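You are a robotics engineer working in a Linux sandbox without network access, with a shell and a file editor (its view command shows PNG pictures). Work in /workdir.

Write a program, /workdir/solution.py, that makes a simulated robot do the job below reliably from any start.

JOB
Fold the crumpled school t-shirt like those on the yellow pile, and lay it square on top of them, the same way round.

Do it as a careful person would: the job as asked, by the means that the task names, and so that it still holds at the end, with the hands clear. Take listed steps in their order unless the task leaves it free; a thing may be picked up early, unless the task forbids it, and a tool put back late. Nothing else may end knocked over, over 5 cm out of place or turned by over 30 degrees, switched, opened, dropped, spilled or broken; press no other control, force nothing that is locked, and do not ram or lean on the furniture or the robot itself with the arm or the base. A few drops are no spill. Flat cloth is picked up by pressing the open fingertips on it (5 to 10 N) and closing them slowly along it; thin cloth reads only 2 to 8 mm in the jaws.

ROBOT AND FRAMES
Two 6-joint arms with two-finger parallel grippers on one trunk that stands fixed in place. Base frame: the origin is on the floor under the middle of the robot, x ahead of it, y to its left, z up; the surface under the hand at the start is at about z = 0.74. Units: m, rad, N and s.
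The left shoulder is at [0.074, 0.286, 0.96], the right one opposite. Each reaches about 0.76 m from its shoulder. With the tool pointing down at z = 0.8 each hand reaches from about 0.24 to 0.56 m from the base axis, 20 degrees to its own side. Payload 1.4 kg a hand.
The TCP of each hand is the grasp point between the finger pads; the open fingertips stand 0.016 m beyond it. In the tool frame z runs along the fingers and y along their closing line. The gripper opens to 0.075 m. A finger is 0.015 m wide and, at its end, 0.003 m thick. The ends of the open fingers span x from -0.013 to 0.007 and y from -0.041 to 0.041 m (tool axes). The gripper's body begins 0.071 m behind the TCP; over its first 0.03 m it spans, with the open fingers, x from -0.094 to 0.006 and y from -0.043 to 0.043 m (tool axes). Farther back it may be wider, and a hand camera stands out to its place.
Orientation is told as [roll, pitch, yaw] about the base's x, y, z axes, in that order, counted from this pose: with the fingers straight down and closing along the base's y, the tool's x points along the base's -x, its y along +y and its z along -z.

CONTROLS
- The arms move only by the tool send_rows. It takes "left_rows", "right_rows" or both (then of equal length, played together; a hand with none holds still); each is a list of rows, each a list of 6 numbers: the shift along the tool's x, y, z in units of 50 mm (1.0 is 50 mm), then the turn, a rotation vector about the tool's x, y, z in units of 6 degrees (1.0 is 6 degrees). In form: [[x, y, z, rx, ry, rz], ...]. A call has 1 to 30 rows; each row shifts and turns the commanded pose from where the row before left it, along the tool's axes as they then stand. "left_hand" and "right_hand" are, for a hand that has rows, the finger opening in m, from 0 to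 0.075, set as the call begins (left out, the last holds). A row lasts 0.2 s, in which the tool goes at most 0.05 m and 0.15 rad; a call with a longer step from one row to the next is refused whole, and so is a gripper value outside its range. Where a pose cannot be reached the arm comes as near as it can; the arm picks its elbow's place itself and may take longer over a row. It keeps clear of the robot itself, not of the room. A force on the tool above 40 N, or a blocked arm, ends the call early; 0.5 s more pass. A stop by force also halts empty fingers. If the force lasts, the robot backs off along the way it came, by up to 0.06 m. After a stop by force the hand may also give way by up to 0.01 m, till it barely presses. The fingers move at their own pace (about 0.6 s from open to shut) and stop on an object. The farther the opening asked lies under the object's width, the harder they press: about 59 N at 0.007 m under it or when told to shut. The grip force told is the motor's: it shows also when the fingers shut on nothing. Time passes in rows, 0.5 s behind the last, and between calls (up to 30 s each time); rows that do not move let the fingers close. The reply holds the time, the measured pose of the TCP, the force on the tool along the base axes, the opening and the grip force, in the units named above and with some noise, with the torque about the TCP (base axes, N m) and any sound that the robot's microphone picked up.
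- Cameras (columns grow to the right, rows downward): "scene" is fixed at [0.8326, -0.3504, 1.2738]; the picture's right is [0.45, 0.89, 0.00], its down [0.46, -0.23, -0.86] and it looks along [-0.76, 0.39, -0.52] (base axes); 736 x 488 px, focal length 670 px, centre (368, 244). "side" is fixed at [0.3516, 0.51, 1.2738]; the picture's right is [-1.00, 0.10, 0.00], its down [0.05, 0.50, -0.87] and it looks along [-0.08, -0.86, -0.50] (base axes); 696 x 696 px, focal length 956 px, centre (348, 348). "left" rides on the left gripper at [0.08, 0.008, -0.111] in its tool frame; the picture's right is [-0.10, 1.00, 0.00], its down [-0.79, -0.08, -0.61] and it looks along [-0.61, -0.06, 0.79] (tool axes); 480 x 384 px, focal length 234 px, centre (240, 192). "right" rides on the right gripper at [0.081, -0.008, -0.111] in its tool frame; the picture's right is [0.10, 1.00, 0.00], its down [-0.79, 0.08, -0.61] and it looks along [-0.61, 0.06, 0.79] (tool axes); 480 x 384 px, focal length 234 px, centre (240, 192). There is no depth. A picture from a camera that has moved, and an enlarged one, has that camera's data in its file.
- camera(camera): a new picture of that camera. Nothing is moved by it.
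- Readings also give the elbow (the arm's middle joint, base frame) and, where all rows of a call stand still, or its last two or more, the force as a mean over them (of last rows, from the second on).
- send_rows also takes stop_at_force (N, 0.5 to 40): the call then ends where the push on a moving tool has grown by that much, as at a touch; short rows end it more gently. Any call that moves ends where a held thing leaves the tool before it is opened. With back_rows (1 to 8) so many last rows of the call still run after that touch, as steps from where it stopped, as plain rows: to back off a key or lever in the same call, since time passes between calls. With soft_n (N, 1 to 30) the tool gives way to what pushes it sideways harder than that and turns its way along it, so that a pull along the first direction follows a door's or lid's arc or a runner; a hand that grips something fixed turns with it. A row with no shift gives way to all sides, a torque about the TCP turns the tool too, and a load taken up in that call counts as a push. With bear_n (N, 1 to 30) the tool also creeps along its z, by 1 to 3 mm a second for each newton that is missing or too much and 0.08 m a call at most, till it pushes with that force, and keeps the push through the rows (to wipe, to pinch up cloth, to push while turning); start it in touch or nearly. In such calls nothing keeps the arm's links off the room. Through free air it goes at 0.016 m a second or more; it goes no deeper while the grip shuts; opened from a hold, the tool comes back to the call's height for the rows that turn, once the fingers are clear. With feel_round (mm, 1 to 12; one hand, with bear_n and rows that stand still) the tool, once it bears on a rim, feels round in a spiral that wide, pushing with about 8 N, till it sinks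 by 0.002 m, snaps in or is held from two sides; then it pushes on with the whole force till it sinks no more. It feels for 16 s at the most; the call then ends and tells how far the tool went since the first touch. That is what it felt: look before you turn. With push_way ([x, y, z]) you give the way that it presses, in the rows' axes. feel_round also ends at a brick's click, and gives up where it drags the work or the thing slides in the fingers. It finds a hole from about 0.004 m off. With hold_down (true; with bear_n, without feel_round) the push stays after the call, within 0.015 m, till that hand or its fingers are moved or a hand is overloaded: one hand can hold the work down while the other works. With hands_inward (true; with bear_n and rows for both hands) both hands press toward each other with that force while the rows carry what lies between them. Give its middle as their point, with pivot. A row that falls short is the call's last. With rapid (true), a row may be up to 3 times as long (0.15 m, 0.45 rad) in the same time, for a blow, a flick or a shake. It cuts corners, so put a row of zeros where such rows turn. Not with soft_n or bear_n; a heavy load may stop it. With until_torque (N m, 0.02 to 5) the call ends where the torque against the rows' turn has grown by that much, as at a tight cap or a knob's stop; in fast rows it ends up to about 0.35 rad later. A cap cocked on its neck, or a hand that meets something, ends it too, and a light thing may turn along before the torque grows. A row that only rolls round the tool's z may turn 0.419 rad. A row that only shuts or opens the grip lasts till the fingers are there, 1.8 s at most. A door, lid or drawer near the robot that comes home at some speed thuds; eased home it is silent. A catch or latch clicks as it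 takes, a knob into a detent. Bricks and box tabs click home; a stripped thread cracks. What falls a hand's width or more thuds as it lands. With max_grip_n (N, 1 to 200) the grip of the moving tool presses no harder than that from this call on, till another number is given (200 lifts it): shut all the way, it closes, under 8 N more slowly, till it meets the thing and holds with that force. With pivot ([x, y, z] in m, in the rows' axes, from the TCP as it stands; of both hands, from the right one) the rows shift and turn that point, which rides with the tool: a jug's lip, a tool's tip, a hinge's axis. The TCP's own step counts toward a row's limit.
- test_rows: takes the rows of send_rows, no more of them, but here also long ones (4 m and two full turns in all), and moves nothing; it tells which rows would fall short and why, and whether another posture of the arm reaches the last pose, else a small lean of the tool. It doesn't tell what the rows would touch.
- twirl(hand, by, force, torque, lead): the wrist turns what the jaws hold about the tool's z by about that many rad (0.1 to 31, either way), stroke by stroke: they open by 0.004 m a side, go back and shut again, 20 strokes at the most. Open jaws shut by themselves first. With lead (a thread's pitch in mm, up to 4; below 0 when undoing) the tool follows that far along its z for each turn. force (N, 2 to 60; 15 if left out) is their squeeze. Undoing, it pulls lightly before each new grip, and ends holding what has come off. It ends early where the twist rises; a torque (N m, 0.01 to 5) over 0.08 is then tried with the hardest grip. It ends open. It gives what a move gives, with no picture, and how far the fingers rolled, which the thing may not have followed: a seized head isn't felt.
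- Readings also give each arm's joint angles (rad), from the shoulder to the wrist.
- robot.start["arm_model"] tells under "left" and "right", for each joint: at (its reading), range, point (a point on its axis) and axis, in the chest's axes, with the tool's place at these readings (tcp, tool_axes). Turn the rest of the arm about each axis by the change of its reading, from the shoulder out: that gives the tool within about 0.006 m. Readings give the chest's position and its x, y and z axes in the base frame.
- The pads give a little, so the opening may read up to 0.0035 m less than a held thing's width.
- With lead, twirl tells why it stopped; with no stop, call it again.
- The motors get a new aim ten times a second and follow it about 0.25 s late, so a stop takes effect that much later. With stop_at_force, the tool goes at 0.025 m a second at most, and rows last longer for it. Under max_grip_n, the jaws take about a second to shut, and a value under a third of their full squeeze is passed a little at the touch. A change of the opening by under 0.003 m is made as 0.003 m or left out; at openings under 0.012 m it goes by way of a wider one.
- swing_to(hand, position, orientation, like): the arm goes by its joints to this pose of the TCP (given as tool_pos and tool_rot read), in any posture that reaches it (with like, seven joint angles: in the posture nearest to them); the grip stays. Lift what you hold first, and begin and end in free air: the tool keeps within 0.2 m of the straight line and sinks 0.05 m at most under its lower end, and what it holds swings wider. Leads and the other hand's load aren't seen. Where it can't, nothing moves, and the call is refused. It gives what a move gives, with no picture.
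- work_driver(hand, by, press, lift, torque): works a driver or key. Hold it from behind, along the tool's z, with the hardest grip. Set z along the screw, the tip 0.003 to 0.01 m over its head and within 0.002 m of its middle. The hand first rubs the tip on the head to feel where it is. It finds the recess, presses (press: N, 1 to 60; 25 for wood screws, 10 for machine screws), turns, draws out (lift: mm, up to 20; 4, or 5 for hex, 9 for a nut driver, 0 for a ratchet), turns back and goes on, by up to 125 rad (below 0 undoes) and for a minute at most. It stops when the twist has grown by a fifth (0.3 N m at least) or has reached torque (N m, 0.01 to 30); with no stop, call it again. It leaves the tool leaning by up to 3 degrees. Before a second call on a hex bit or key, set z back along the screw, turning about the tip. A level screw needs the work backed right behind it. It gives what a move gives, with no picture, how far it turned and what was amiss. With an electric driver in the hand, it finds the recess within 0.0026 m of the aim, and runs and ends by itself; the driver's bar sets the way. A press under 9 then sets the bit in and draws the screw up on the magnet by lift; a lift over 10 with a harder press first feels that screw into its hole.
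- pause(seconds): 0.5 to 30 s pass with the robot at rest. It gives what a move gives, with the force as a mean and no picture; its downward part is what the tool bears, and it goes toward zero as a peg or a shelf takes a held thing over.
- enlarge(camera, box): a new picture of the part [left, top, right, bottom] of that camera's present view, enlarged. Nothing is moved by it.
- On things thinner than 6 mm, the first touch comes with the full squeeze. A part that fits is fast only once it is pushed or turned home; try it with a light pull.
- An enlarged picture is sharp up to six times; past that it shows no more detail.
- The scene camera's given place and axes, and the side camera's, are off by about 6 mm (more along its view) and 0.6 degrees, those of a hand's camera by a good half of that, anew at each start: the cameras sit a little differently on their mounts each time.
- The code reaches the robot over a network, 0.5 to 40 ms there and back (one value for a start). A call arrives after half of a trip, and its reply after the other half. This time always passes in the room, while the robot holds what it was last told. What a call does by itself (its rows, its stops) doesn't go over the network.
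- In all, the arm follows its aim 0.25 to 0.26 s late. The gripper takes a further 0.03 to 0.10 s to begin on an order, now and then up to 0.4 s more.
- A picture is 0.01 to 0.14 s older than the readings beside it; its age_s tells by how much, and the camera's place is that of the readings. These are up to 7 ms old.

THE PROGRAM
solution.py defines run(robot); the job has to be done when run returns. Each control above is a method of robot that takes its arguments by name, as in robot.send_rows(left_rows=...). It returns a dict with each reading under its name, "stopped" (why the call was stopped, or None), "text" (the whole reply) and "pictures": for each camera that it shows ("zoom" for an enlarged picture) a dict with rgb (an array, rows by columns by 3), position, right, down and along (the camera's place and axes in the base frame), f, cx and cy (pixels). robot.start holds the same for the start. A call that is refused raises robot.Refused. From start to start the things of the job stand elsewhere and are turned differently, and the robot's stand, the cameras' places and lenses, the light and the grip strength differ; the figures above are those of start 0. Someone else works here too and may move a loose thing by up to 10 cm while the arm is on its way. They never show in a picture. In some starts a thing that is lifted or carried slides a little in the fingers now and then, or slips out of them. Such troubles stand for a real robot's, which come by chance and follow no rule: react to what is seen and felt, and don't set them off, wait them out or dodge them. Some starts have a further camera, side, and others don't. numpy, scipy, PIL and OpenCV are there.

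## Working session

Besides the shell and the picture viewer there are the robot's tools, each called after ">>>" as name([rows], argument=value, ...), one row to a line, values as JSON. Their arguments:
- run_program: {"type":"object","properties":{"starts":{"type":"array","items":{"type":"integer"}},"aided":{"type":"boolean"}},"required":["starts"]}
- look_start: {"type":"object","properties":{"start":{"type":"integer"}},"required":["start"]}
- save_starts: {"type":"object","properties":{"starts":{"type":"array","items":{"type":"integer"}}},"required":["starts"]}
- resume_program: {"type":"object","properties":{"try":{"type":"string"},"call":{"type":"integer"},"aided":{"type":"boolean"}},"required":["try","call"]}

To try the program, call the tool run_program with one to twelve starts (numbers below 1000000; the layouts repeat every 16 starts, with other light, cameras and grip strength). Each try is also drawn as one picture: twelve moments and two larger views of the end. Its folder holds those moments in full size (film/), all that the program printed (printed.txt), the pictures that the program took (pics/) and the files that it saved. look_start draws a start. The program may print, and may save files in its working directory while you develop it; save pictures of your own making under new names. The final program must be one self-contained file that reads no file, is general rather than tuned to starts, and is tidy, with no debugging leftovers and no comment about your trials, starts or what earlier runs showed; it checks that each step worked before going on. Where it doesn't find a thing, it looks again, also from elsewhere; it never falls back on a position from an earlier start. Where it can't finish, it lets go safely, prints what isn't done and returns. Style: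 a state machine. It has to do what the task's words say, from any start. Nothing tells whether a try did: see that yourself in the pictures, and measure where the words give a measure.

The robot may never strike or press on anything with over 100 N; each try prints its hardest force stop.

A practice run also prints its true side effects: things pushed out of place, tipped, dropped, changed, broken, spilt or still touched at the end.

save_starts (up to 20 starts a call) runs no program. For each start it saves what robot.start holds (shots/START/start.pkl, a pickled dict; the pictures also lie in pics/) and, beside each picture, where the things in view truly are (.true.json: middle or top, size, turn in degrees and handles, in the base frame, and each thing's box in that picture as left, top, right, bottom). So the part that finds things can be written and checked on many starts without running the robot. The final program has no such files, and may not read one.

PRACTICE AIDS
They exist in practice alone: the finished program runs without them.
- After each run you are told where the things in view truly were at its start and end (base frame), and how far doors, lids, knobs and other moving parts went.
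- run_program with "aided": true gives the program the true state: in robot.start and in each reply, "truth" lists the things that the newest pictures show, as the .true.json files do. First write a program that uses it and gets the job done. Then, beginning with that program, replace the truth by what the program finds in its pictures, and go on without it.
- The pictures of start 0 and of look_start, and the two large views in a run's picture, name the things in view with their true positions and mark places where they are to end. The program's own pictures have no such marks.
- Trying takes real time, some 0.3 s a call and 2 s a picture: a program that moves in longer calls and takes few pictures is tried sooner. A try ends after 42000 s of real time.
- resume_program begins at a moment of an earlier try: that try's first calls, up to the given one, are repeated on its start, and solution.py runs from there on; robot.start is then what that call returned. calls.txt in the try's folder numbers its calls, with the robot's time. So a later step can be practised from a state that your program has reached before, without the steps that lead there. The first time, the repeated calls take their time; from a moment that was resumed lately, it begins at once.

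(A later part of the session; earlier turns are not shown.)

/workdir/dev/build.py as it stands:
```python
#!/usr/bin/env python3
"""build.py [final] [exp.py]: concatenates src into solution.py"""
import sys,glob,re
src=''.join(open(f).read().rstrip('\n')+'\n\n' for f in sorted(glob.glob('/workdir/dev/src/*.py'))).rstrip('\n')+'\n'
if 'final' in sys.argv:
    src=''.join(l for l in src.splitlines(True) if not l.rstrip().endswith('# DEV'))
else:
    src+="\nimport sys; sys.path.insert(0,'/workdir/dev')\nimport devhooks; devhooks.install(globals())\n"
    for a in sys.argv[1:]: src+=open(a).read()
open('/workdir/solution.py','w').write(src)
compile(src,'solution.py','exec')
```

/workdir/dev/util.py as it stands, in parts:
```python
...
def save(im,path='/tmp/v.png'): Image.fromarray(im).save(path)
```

```bash
cd /workdir; python dev/build.py final; cp solution.py dev/final_v11a.py; cp dev/final_v10.py solution.py; for s in 80 81 82 83 85 86 87 88 89 90 92 108; do echo "== $s"; grep -E "PATH|SETBACK|Traceback" runs/036_start$s/log.txt | cut -c1-420; grep -E " packet \[|on pile|\] before|\] after" runs/036_start$s/log.txt | cut -c1-330 | grep -v "packet truth" | tail -9; done
```

```text
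== 80
PATH survey take_tip start_afresh trail trail try_span lay_down take_hem lay_flat first_side second_side roll stage stage stack square_up square_up square_up square_up
[104 188s 1463] packet [ 0.382 -0.009] [-0.334 -0.943] [0.42  0.178 0.996 0.013] [0.077 0.004] 0.7590652136776675
[122 224s 1764] packet [0.414 0.089] [-0.306 -0.952] [0.229 0.193 0.989 0.008] [-0.025  0.005] 0.7624037038928232
[133 249s 2084] packet [ 0.631 -0.453] [0.994 0.112] [0.23  0.196 0.986 0.012] [-0.026  0.005] 0.7573987559192747
[146 269s 2293] on pile [ 0.326 -0.484  0.796] pile [ 0.352 -0.465] 0.0 shift [-0.004  0.026] 0.21 0.05 missed 0.089
[158 286s 2456] on pile [ 0.332 -0.468  0.796] pile [ 0.352 -0.465] 0.0 shift [-0.007  0.012] 0.245 0.041 missed 0.089
[170 302s 2609] on pile [ 0.329 -0.462  0.797] pile [ 0.352 -0.465] 0.0 shift [-0.003  0.008] 0.158 0.025 missed 0.096
[182 319s 2762] on pile [ 0.33  -0.456  0.799] pile [ 0.352 -0.465] 0.0 shift [-0.004  0.003] 0.123 0.018 missed 0.116
[184 322s 2765] before truth [[0.448, -0.432, 0.788], [0.409, -0.519, 0.791], [0.409, -0.504, 0.789], [0.393, -0.501, 0.803]] [0.472, -0.458, 0.782] 0.29 0.821 {0.77: [0.353, -0.464, -90.0], 0.75: [0.365, -0.461, -91.0]} None
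[196 335s 2946] after truth [[0.448, -0.433, 0.788], [0.409, -0.519, 0.791], [0.408, -0.506, 0.789], [0.392, -0.507, 0.804]] [0.47, -0.462, 0.782] 0.29 0.82 {0.77: [0.353, -0.464, -90.0], 0.75: [0.365, -0.461, -91.0]} None
== 81
PATH survey take_tip start_afresh trail trail try_span lay_down take_corners spread lay_down take_hem lay_flat turn_over spread lay_down take_hem lay_flat first_side second_side roll stage stage stage stack square_up square_up
[146 280s 2718] packet [0.449 0.017] [-0.808  0.589] [0.425 0.173 0.994 0.011] [0.073 0.   ] 0.7520000000000026
[163 316s 3010] packet [ 0.538 -0.047] [-0.822  0.57 ] [0.227 0.192 0.997 0.011] [-0.023  0.005] 0.7593663016910127
[173 341s 3211] packet [ 0.628 -0.666] [0.998 0.064] [0.221 0.191 0.998 0.01 ] [-0.023  0.004] 0.7567427497127541
[184 358s 3308] packet [ 0.621 -0.712] [0.997 0.075] [0.221 0.192 0.995 0.009] [-0.023  0.004] 0.7578950700656447
[197 378s 3426] on pile [ 0.325 -0.708  0.8  ] pile [ 0.35  -0.712] 0.0 shift [-0.001 -0.003] -0.087 0.013 missed 0.075
[209 394s 3509] on pile [ 0.328 -0.708  0.799] pile [ 0.35  -0.712] 0.0 shift [-0.002 -0.002] -0.052 0.008 missed 0.069
[211 397s 3511] before truth [[0.43, -0.621, 0.792], [0.457, -0.748, 0.79], [0.403, -0.667, 0.787], [0.403, -0.724, 0.79]] [0.469, -0.698, 0.783] 0.29 0.819 {0.77: [0.355, -0.715, -89.0], 0.75: [0.365, -0.71, -91.0]} None
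[223 412s 3649] after truth [[0.43, -0.621, 0.792], [0.457, -0.748, 0.789], [0.403, -0.667, 0.787], [0.403, -0.724, 0.791]] [0.469, -0.698, 0.783] 0.29 0.815 {0.77: [0.355, -0.715, -89.0], 0.75: [0.365, -0.71, -91.0]} None
== 82
PATH survey take_tip start_afresh trail trail try_span lay_down take_hem lay_flat turn_over spread lay_down take_hem lay_flat first_side second_side roll stage stage stack square_up square_up
[127 236s 1982] packet [0.39  0.003] [-0.444 -0.896] [0.424 0.179 1.    0.012] [ 0.077 -0.003] 0.7586117827354093
[144 276s 2364] packet [0.452 0.093] [-0.353 -0.936] [0.223 0.196 0.993 0.013] [-0.021 -0.003] 0.7611277290583466
[154 298s 2668] packet [ 0.558 -0.416] [1.    0.011] [0.221 0.19  0.992 0.013] [-0.018 -0.003] 0.7581182523077747
[167 321s 2847] on pile [ 0.284 -0.423  0.798] pile [ 0.299 -0.413] 0.0 shift [-0.004  0.007] 0.07 0.016 missed 0.067
[179 338s 2947] on pile [ 0.283 -0.418  0.8  ] pile [ 0.299 -0.413] 0.0 shift [0.    0.001] 0.0 0.001 missed 0.076
[182 341s 2949] before truth [[0.39, -0.376, 0.789], [0.386, -0.454, 0.789], [0.341, -0.393, 0.787], [0.338, -0.452, 0.798]] [0.414, -0.41, 0.783] 0.29 0.813 {0.77: [0.305, -0.415, -89.0], 0.75: [0.315, -0.411, -91.0]} None
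[195 356s 3135] after truth [[0.39, -0.376, 0.789], [0.386, -0.454, 0.789], [0.341, -0.393, 0.787], [0.337, -0.454, 0.797]] [0.413, -0.412, 0.783] 0.29 0.81 {0.77: [0.305, -0.415, -89.0], 0.75: [0.315, -0.411, -91.0]} None
== 83
PATH survey take_tip start_afresh trail trail try_span lay_down take_corners spread lay_down take_hem lay_flat turn_over spread lay_down take_hem lay_flat first_side second_side take_tip start_afresh trail trail try_span lay_down take_corners spread lay_down take_corner trail try_span lay_down take_corners take_corner trail try_span lay_down take_corners spread lay_down take_hem lay_flat first_side second_side roll s
[151 276s 2498] packet [0.461 0.001] [-0.772  0.636] [0.423 0.175 0.992 0.009] [0.079 0.018] 0.7574365883647814
[300 591s 4571] packet [ 0.452 -0.011] [ 0.515 -0.857] [0.417 0.175 0.98  0.008] [ 0.076 -0.004] 0.7525399201125291
[318 624s 4694] packet [0.402 0.079] [ 0.491 -0.871] [0.225 0.199 0.978 0.01 ] [-0.021 -0.009] 0.7673008504024057
[328 645s 4815] packet [ 0.559 -0.641] [0.995 0.104] [0.223 0.198 0.986 0.009] [-0.02  -0.011] 0.7566891090270326
[338 662s 4884] packet [ 0.572 -0.719] [ 1.    -0.012] [0.224 0.2   0.985 0.01 ] [-0.022 -0.011] 0.7589431971957252
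[351 684s 4970] on pile [ 0.277 -0.725  0.798] pile [ 0.295 -0.715] 0.0 shift [-0.002 -0.001] 0.018 0.004 missed 0.117
[354 687s 4973] before truth [[0.377, -0.667, 0.791], [0.387, -0.72, 0.792], [0.367, -0.693, 0.792], [0.384, -0.724, 0.794]] [0.418, -0.738, 0.779] 0.3 0.818 {0.77: [0.3, -0.715, -89.0], 0.75: [0.315, -0.711, -91.0]} None
[367 702s 5068] after truth [[0.376, -0.667, 0.791], [0.387, -0.72, 0.792], [0.365, -0.693, 0.793], [0.383, -0.725, 0.794]] [0.417, -0.738, 0.78] 0.3 0.817 {0.77: [0.3, -0.715, -89.0], 0.75: [0.315, -0.711, -91.0]} None
== 85
[167 303s 2831] SETBACK stage a move was stopped: stopped in row 4 (right hand): the force on the tool passed its limit at 42 N (the readings are from after the stop); the commanded pose is now the measured one
[201 351s 2982] SETBACK stage a move was stopped: stopped in row 7 (right hand): the arm was blocked; the commanded pose is now the measured one
PATH survey take_tip start_afresh trail trail try_span lay_down take_corners spread lay_down take_hem lay_flat first_side second_side roll stage stage stage ! recover stage stage ! recover stage stack square_up square_up
[152 276s 2551] packet [ 0.649 -0.653] [0.973 0.231] [0.214 0.196 0.998 0.009] [-0.021  0.   ] 0.7585428465129541
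[162 292s 2712] packet [ 0.668 -0.668] [0.985 0.175] [0.215 0.198 0.995 0.009] [-0.019 -0.002] 0.751543448743197
[187 326s 2872] packet [ 0.689 -0.682] [0.956 0.294] [0.21  0.196 0.993 0.007] [-0.022  0.004] 0.7646166300368442
[200 345s 2965] packet [ 0.688 -0.676] [0.976 0.219] [0.215 0.197 0.997 0.009] [-0.023  0.002] 0.7548389313263956
[221 376s 3014] packet [ 0.688 -0.676] [0.976 0.219] [0.212 0.195 0.991 0.008] [-0.025  0.006] 0.7638013555444412
[234 399s 3153] on pile [ 0.396 -0.672  0.797] pile [ 0.403 -0.667] 0.0 shift [-0.019  0.01 ] 0.035 0.025 missed 0.118
[246 415s 3240] on pile [ 0.38  -0.661  0.793] pile [ 0.403 -0.667] 0.0 shift [-0.004  0.002] 0.07 0.013 missed 0.133
[249 417s 3243] before truth [[0.521, -0.615, 0.787], [0.521, -0.739, 0.79], [0.483, -0.636, 0.796], [0.474, -0.691, 0.793]] [0.525, -0.661, 0.778] 0.28 0.836 {0.77: [0.404, -0.665, -88.0], 0.75: [0.414, -0.66, -91.0]} None
[262 432s 3404] after truth [[0.521, -0.615, 0.787], [0.519, -0.738, 0.792], [0.481, -0.635, 0.796], [0.471, -0.69, 0.793]] [0.524, -0.662, 0.78] 0.28 0.837 {0.77: [0.404, -0.665, -88.0], 0.75: [0.414, -0.66, -91.0]} None
== 86
PATH survey take_tip start_afresh trail trail try_span lay_down take_corners spread lay_down take_hem lay_flat turn_over spread lay_down take_hem lay_flat first_side second_side roll stage stage stage stack square_up square_up
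[154 291s 2838] packet [ 0.376 -0.008] [-0.331 -0.944] [0.422 0.172 1.001 0.009] [0.08  0.001] 0.7617796952015845
[171 323s 3066] packet [0.423 0.089] [-0.283 -0.959] [0.219 0.191 0.997 0.01 ] [-0.02   0.002] 0.7694223914565623
[182 344s 3232] packet [ 0.655 -0.392] [1.    0.012] [0.223 0.189 0.993 0.011] [-0.015  0.001] 0.7545641825198571
[192 361s 3321] packet [ 0.663 -0.51 ] [0.997 0.079] [0.224 0.189 0.993 0.01 ] [-0.016  0.001] 0.7568234938588803
[205 381s 3440] on pile [ 0.378 -0.522  0.804] pile [ 0.401 -0.515] 0.0 shift [0.003 0.013] 0.14 0.028 missed 0.074
[217 397s 3535] on pile [ 0.386 -0.51   0.8  ] pile [ 0.401 -0.515] 0.0 shift [-0.004 -0.001] -0.018 0.006 missed 0.096
[220 400s 3538] before truth [[0.491, -0.481, 0.792], [0.475, -0.557, 0.791], [0.453, -0.5, 0.787], [0.442, -0.528, 0.792]] [0.515, -0.508, 0.783] 0.3 0.815 {0.77: [0.405, -0.514, -89.0], 0.75: [0.415, -0.51, -91.0]} None
[233 414s 3664] after truth [[0.491, -0.481, 0.792], [0.475, -0.557, 0.79], [0.453, -0.5, 0.787], [0.44, -0.53, 0.793]] [0.512, -0.51, 0.783] 0.3 0.812 {0.77: [0.405, -0.514, -89.0], 0.75: [0.415, -0.51, -91.0]} None
== 87
PATH survey take_tip start_afresh trail trail try_span lay_down take_hem lay_flat first_side second_side take_tip start_afresh trail trail try_span lay_down take_hem lay_flat first_side second_side roll stage stage stack square_up square_up square_up
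[102 201s 1600] packet [0.396 0.013] [-0.454 -0.891] [0.422 0.179 0.994 0.021] [0.079 0.02 ] 0.7519999999999989
[173 363s 3323] packet [0.364 0.003] [-0.352  0.936] [0.423 0.173 0.98  0.013] [ 0.076 -0.001] 0.751999999999999
[190 396s 3537] packet [ 0.402 -0.088] [-0.339  0.941] [0.219 0.192 0.989 0.01 ] [-0.028 -0.003] 0.7637455466327013
[200 415s 3671] packet [ 0.653 -0.397] [0.995 0.101] [0.215 0.199 0.983 0.013] [-0.025 -0.011] 0.7547757590089872
[213 435s 3762] on pile [ 0.372 -0.426  0.8  ] pile [ 0.399 -0.415] 0.0 shift [-0.002  0.007] 0.14 0.023 missed 0.133
[225 450s 3832] on pile [ 0.374 -0.417  0.799] pile [ 0.4   -0.427] 0.0 shift [-0.001 -0.022] -0.07 0.03 missed 0.112
[237 465s 3891] on pile [ 0.375 -0.424  0.798] pile [ 0.399 -0.415] 0.0 shift [-0.    -0.001] -0.035 0.005 missed 0.137
[240 468s 3895] before truth [[0.482, -0.342, 0.791], [0.498, -0.469, 0.786], [0.458, -0.398, 0.792], [0.463, -0.435, 0.79]] [0.514, -0.416, 0.783] 0.31 0.815 {0.77: [0.405, -0.414, -89.0], 0.75: [0.415, -0.41, -91.0]} None
[253 482s 4000] after truth [[0.483, -0.342, 0.791], [0.497, -0.469, 0.786], [0.456, -0.398, 0.791], [0.461, -0.434, 0.789]] [0.513, -0.416, 0.783] 0.31 0.814 {0.77: [0.405, -0.414, -89.0], 0.75: [0.415, -0.41, -91.0]} None
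== 88
PATH survey take_tip start_afresh trail trail try_span lay_down take_hem lay_flat first_side second_side roll stage take_tip start_afresh trail trail try_span lay_down take_corners spread lay_down take_hem lay_flat first_side second_side roll stage stage stage stack square_up
[114 207s 1504] packet [ 0.409 -0.067] [-0.35   0.937] [0.225 0.193 0.989 0.011] [-0.02  -0.009] 0.7625284729958418
[124 226s 1761] packet [ 0.673 -0.3  ] [ 0.999 -0.051] [0.219 0.196 0.987 0.009] [-0.017 -0.018] 0.7574107127002282
[209 403s 3606] packet [0.365 0.026] [-0.358  0.934] [0.419 0.167 0.961 0.013] [ 0.075 -0.005] 0.7520000000000008
[233 444s 3818] packet [ 0.398 -0.079] [-0.405  0.914] [0.218 0.186 0.976 0.01 ] [-0.027 -0.001] 0.75594402951658
[243 463s 3940] packet [ 0.671 -0.3  ] [ 0.995 -0.097] [0.213 0.185 0.985 0.011] [-0.022 -0.009] 0.7609903783913399
[253 478s 4007] packet [ 0.663 -0.306] [0.99  0.142] [0.217 0.186 0.982 0.01 ] [-0.024 -0.007] 0.7573782824488715
[266 501s 4093] on pile [ 0.374 -0.319  0.799] pile [ 0.401 -0.314] 0.0 shift [ 0.003 -0.002] 0.0 0.004 missed 0.143
[268 504s 4096] before truth [[0.48, -0.28, 0.792], [0.495, -0.338, 0.79], [0.484, -0.307, 0.79], [0.449, -0.319, 0.789]] [0.515, -0.309, 0.783] 0.28 0.819 {0.77: [0.404, -0.316, -88.0], 0.75: [0.415, -0.311, -91.0]} None
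[280 517s 4186] after truth [[0.479, -0.276, 0.792], [0.493, -0.335, 0.79], [0.481, -0.303, 0.79], [0.445, -0.315, 0.789]] [0.513, -0.306, 0.783] 0.3 0.816 {0.77: [0.404, -0.316, -88.0], 0.75: [0.415, -0.311, -91.0]} None
== 89
PATH survey take_tip start_afresh trail trail try_span lay_down take_corners spread lay_down take_hem lay_flat first_side second_side roll stage stage stage stack square_up square_up square_up square_up
[144 270s 2643] packet [0.549 0.128] [-0.745  0.667] [0.223 0.17  0.997 0.008] [-0.028 -0.001] 0.7768189152036866
[154 291s 3000] packet [ 0.562 -0.046] [ 0.999 -0.048] [0.221 0.164 0.993 0.01 ] [-0.027 -0.013] 0.7820307486108525
[163 306s 3111] packet [ 0.563 -0.112] [0.989 0.145] [0.217 0.169 0.993 0.01 ] [-0.026 -0.013] 0.7783557155761632
[176 324s 3219] on pile [ 0.267 -0.123  0.802] pile [ 0.298 -0.113] 0.0 shift [0.002 0.003] 0.245 0.031 missed 0.152
[188 339s 3326] on pile [ 0.279 -0.121  0.802] pile [ 0.298 -0.113] 0.0 shift [-0.009 -0.001] 0.158 0.026 missed 0.124
[200 354s 3423] on pile [ 0.272 -0.119  0.804] pile [ 0.298 -0.113] 0.0 shift [ 0.001 -0.001] 0.158 0.019 missed 0.143
[212 369s 3508] on pile [ 0.273 -0.126  0.803] pile [ 0.298 -0.113] 0.0 shift [-0.002  0.003] 0.087 0.014 missed 0.117
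[215 373s 3512] before truth [[0.392, -0.125, 0.786], [0.412, -0.161, 0.786], [0.369, -0.06, 0.787], [0.378, -0.11, 0.8]] [0.422, -0.112, 0.765] 0.24 0.832 {0.77: [0.298, -0.114, -91.0], 0.75: [0.314, -0.111, -92.0]} None
[228 389s 3661] after truth [[0.392, -0.125, 0.786], [0.412, -0.162, 0.786], [0.365, -0.062, 0.786], [0.376, -0.112, 0.8]] [0.422, -0.113, 0.766] 0.24 0.833 {0.77: [0.298, -0.114, -91.0], 0.75: [0.314, -0.111, -92.0]} None
== 90
PATH survey take_tip start_afresh trail trail try_span lay_down take_hem lay_flat turn_over spread lay_down take_hem lay_flat first_side second_side roll stage stage stage stack square_up square_up
[132 262s 2497] packet [ 0.383 -0.011] [-0.467  0.884] [0.424 0.171 0.993 0.011] [0.077 0.005] 0.7577436198327203
[149 296s 2874] packet [ 0.432 -0.101] [-0.509  0.861] [0.215 0.182 0.993 0.009] [-0.027  0.005] 0.770107518123612
[159 315s 3043] packet [ 0.661 -0.593] [1.    0.007] [0.213 0.184 0.998 0.009] [-0.02   0.002] 0.7560693933794818
[169 332s 3150] packet [ 0.653 -0.717] [ 1. -0.] [0.215 0.183 0.986 0.008] [-0.024  0.003] 0.7643228448929953
[182 352s 3281] on pile [ 0.375 -0.707  0.802] pile [ 0.401 -0.713] 0.0 shift [ 0.    -0.006] -0.105 0.018 missed 0.078
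[194 368s 3376] on pile [ 0.377 -0.712  0.802] pile [ 0.401 -0.713] 0.0 shift [-0.002 -0.003] -0.087 0.013 missed 0.07
[197 371s 3380] before truth [[0.492, -0.681, 0.792], [0.506, -0.733, 0.791], [0.434, -0.653, 0.795], [0.446, -0.7, 0.787]] [0.507, -0.695, 0.784] 0.25 0.824 {0.77: [0.404, -0.715, -89.0], 0.75: [0.415, -0.711, -91.0]} None
[210 389s 3553] after truth [[0.492, -0.681, 0.792], [0.505, -0.734, 0.792], [0.434, -0.651, 0.795], [0.445, -0.699, 0.787]] [0.506, -0.694, 0.784] 0.26 0.823 {0.77: [0.404, -0.715, -89.0], 0.75: [0.415, -0.711, -91.0]} None
== 92
PATH survey take_tip start_afresh trail trail try_span lay_down take_hem lay_flat first_side second_side roll stage stage stage stage stage stack square_up square_up square_up square_up square_up take_back start_afresh trail trail try_span lay_down take_corners spread lay_down take_hem lay_flat turn_over spread lay_down take_hem lay_flat take_sleeves spread lay_down take_hem lay_flat first_side second_side roll stage
[220 362s 3169] on pile [ 0.665 -0.279  0.795] pile [ 0.693 -0.244] 0.0 shift [0.02  0.001] -0.105 0.031 missed 0.17
[357 644s 4807] packet [ 0.392 -0.006] [-0.498  0.867] [0.421 0.167 1.    0.01 ] [0.076 0.   ] 0.7567923797638538
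[374 679s 4976] packet [ 0.446 -0.1  ] [-0.508  0.861] [0.208 0.19  0.991 0.01 ] [-0.026 -0.001] 0.7617336584293211
[383 696s 5063] packet [0.673 0.021] [0.054 0.999] [0.207 0.186 0.991 0.01 ] [-0.024  0.005] 0.7629155789341797
[396 717s 5157] on pile [ 0.646 -0.26   0.799] pile [ 0.68  -0.258] 0.0 shift [-0.011 -0.026] -0.298 0.061 missed 0.093
[408 734s 5224] on pile [ 0.666 -0.266  0.798] pile [ 0.68  -0.258] 0.0 shift [-0.007 -0.006] -0.07 0.017 missed 0.078
[420 750s 5287] on pile [ 0.668 -0.279  0.798] pile [ 0.678 -0.256] 0.0 shift [-0.001  0.012] 0.053 0.017 missed 0.117
[422 754s 5289] before truth [[0.716, -0.137, 0.792], [0.771, -0.201, 0.8], [0.704, -0.22, 0.793], [0.733, -0.241, 0.79]] [0.76, -0.196, 0.803] 0.27 0.818 {0.77: [0.686, -0.256, -43.0], 0.75: [0.689, -0.245, -46.0]} None
[434 771s 5384] after truth [[0.716, -0.136, 0.792], [0.771, -0.201, 0.8], [0.703, -0.22, 0.793], [0.732, -0.241, 0.79]] [0.759, -0.196, 0.803] 0.28 0.817 {0.77: [0.686, -0.256, -43.0], 0.75: [0.689, -0.245, -46.0]} None
== 108
[33 37s 72] SETBACK survey no pile is in sight
PATH survey ! recover survey take_tip start_afresh trail trail try_span lay_down take_hem lay_flat first_side second_side roll stage stage stage stage stack square_up square_up
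[137 219s 1604] packet [0.43 0.09] [-0.682  0.731] [0.424 0.167 0.983 0.009] [0.078 0.006] 0.7519999999999987
[154 248s 1918] packet [0.506 0.014] [-0.689  0.725] [0.222 0.179 0.998 0.009] [-0.02   0.006] 0.771444950671937
[163 263s 2101] packet [0.68  0.036] [-0.197  0.98 ] [0.214 0.179 0.996 0.011] [-0.02   0.009] 0.7723834551220561
[173 280s 2283] packet [0.682 0.03 ] [-0.171  0.985] [0.214 0.181 0.997 0.011] [-0.022  0.01 ] 0.7663001636096691
[183 296s 2489] packet [0.681 0.033] [-0.122  0.993] [0.214 0.182 0.995 0.01 ] [-0.022  0.012] 0.7677970255437389
[197 318s 2790] on pile [ 0.649 -0.258  0.804] pile [ 0.683 -0.256] 0.0 shift [-0.005 -0.016] -0.157 0.034 missed 0.099
[209 334s 2903] on pile [ 0.668 -0.264  0.802] pile [ 0.681 -0.255] 0.0 shift [-0.007  0.007] -0.018 0.012 missed 0.109
[212 336s 2906] before truth [[0.728, -0.163, 0.792], [0.767, -0.197, 0.792], [0.68, -0.182, 0.798], [0.705, -0.204, 0.795]] [0.768, -0.181, 0.791] 0.26 0.818 {0.77: [0.686, -0.255, -44.0], 0.75: [0.69, -0.245, -46.0]} None
[225 357s 3090] after truth [[0.727, -0.162, 0.792], [0.765, -0.196, 0.792], [0.678, -0.18, 0.797], [0.703, -0.203, 0.795]] [0.767, -0.18, 0.792] 0.27 0.818 {0.77: [0.686, -0.255, -44.0], 0.75: [0.69, -0.245, -46.0]} None
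```

```bash
cd /workdir && cat > dev/ends.py <<'EOF'
import sys,glob
from PIL import Image, ImageDraw
run=sys.argv[1]; starts=sys.argv[3:]; pats=sys.argv[2].split(',')
W,H=480,360
rows=[]
for s in starts:
    for p in pats:
        f=sorted(glob.glob(f'/workdir/runs/{run}_start{s}/*_{p}*.jpg')+glob.glob(f'/workdir/runs/{run}_start{s}/*_{p}*.png'))
        im=Image.open(f[-1]).convert('RGB').resize((W,H)) if f else Image.new('RGB',(W,H))
        ImageDraw.Draw(im).text((4,4),f'{s} {p}',fill=(255,0,0)); rows.append(im)
C=4; out=Image.new('RGB',(W*C,H*((len(rows)+C-1)//C)))
for i,im in enumerate(rows): out.paste(im,(W*(i%C),H*(i//C)))
out.save('/tmp/v.png')
EOF
python dev/ends.py 036 end,smoothed 80 81 82 83 85 86; cp /tmp/v.png /tmp/v1.png; python dev/ends.py 036 end,smoothed 87 88 89 90 92 108; cp /tmp/v.png /tmp/v2.png
```

```text
(no output)
```

View /tmp/v1.png

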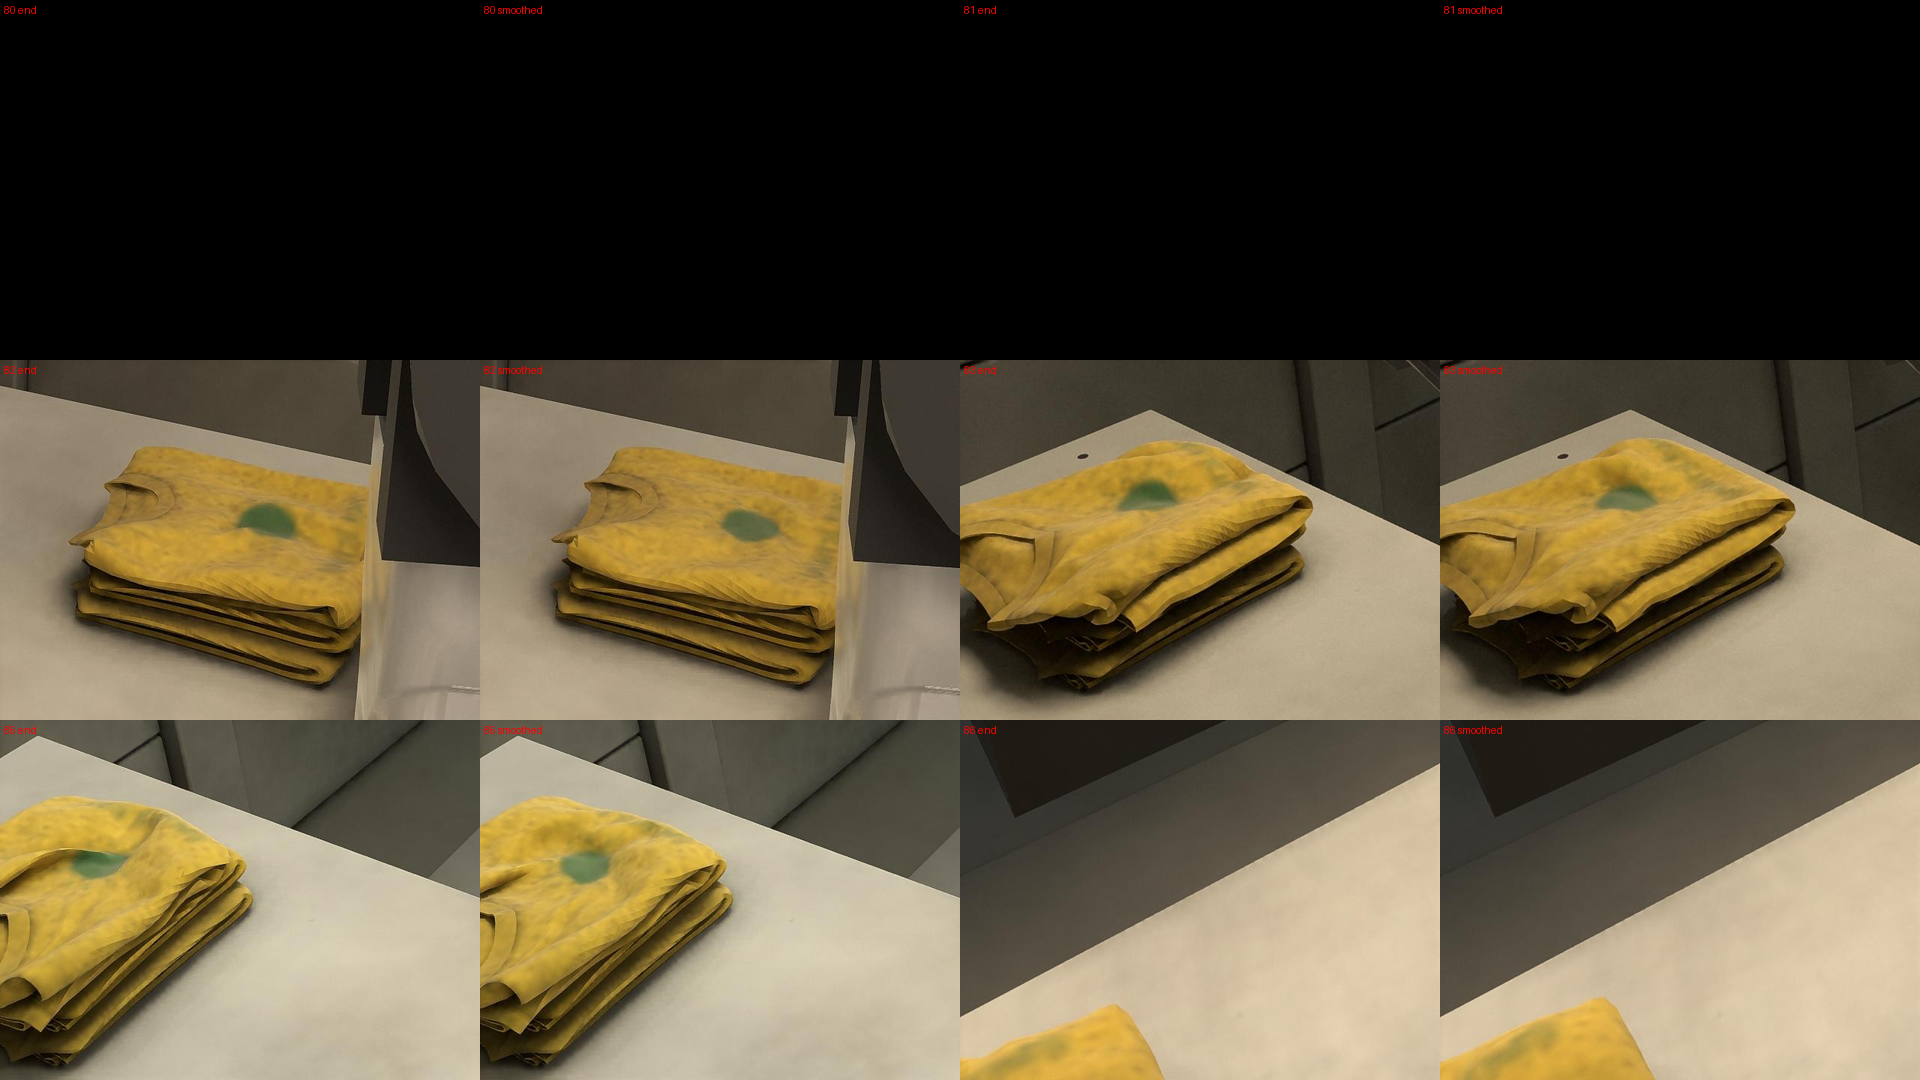

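View /tmp/v2.png

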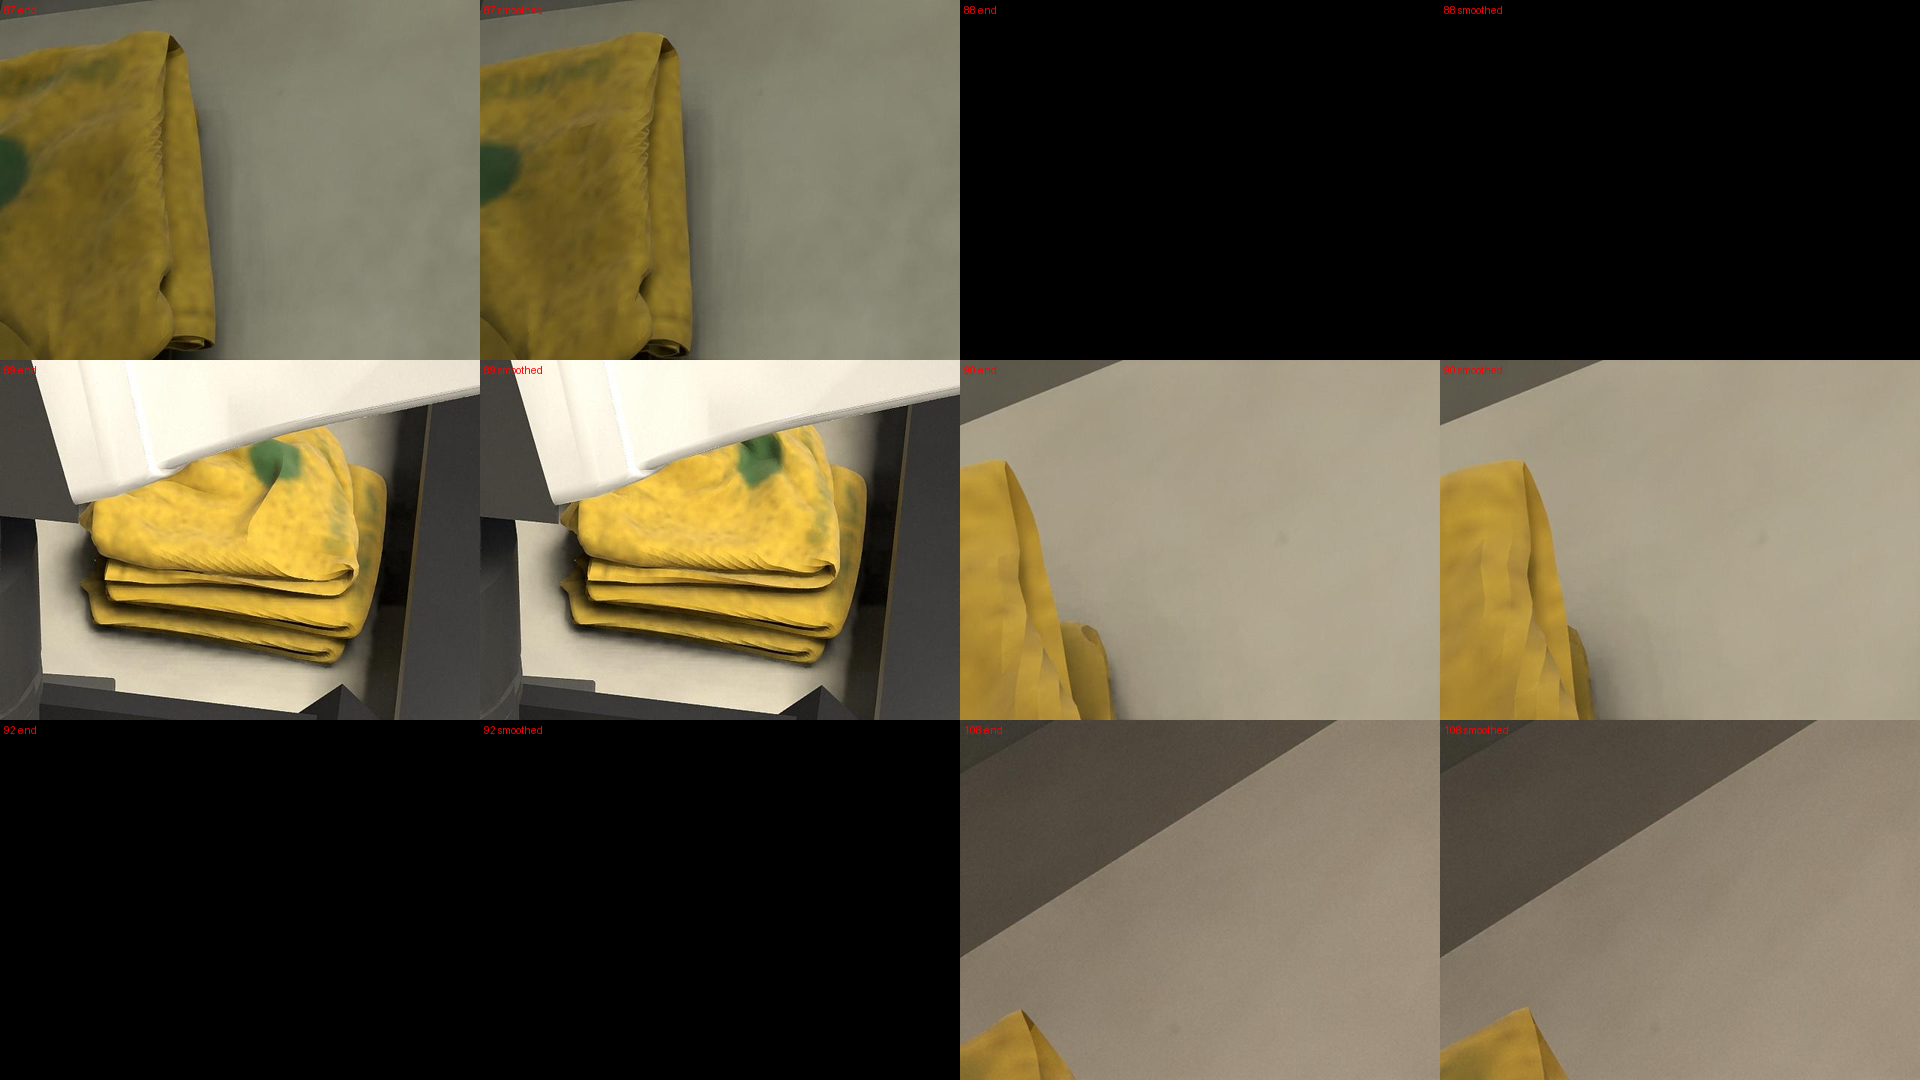

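```bash
cd /workdir && cat > dev/lasts.py <<'EOF'
"""last hand-camera pictures of each try, cropped round the yellow stack"""
import sys,glob,os,json
import numpy as np, cv2
from PIL import Image, ImageDraw
run=sys.argv[1]; n=int(sys.argv[2]); starts=sys.argv[3:]
S=320; tiles=[]
for s in starts:
    fs=[f for f in sorted(glob.glob(f'/workdir/runs/{run}_start{s}/pics/*.png'),key=lambda f:int(os.path.basename(f).split('_')[0])) if f.endswith(('left.png','right.png'))][-n:]
    for f in fs:
        im=np.asarray(Image.open(f).convert('RGB')); g=im.astype(float)+1
        m=((g[...,0]/g[...,2]>2.0)&(g[...,0]>60)).astype('u1'); k,lab,st,c=cv2.connectedComponentsWithStats(m)
        if k>1:
            i=1+st[1:,4].argmax(); x,y,w,h=st[i,:4]; r=max(w,h)*0.58; cx,cy=x+w/2,y+h/2
        else: r,cx,cy=200,240,192
        t=Image.fromarray(im).crop((int(cx-r),int(cy-r),int(cx+r),int(cy+r))).resize((S,S),Image.LANCZOS)
        ImageDraw.Draw(t).text((4,4),f'{s} {os.path.basename(f)[:-4]}',fill=(255,0,0)); tiles.append(t)
C=6; out=Image.new('RGB',(S*C,S*((len(tiles)+C-1)//C)))
for i,im in enumerate(tiles): out.paste(im,(S*(i%C),S*(i//C)))
out.save('/tmp/v.png')
EOF
ls runs/036_start80/pics | tail -5; python dev/lasts.py 036 3 80 81 82 83 85 86; cp /tmp/v.png /tmp/v1.png; python dev/lasts.py 036 3 87 88 89 90 92 108; cp /tmp/v.png /tmp/v2.png
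```

```text
213_right.png
215_scene.json
215_scene.png
227_scene.json
227_scene.png
```

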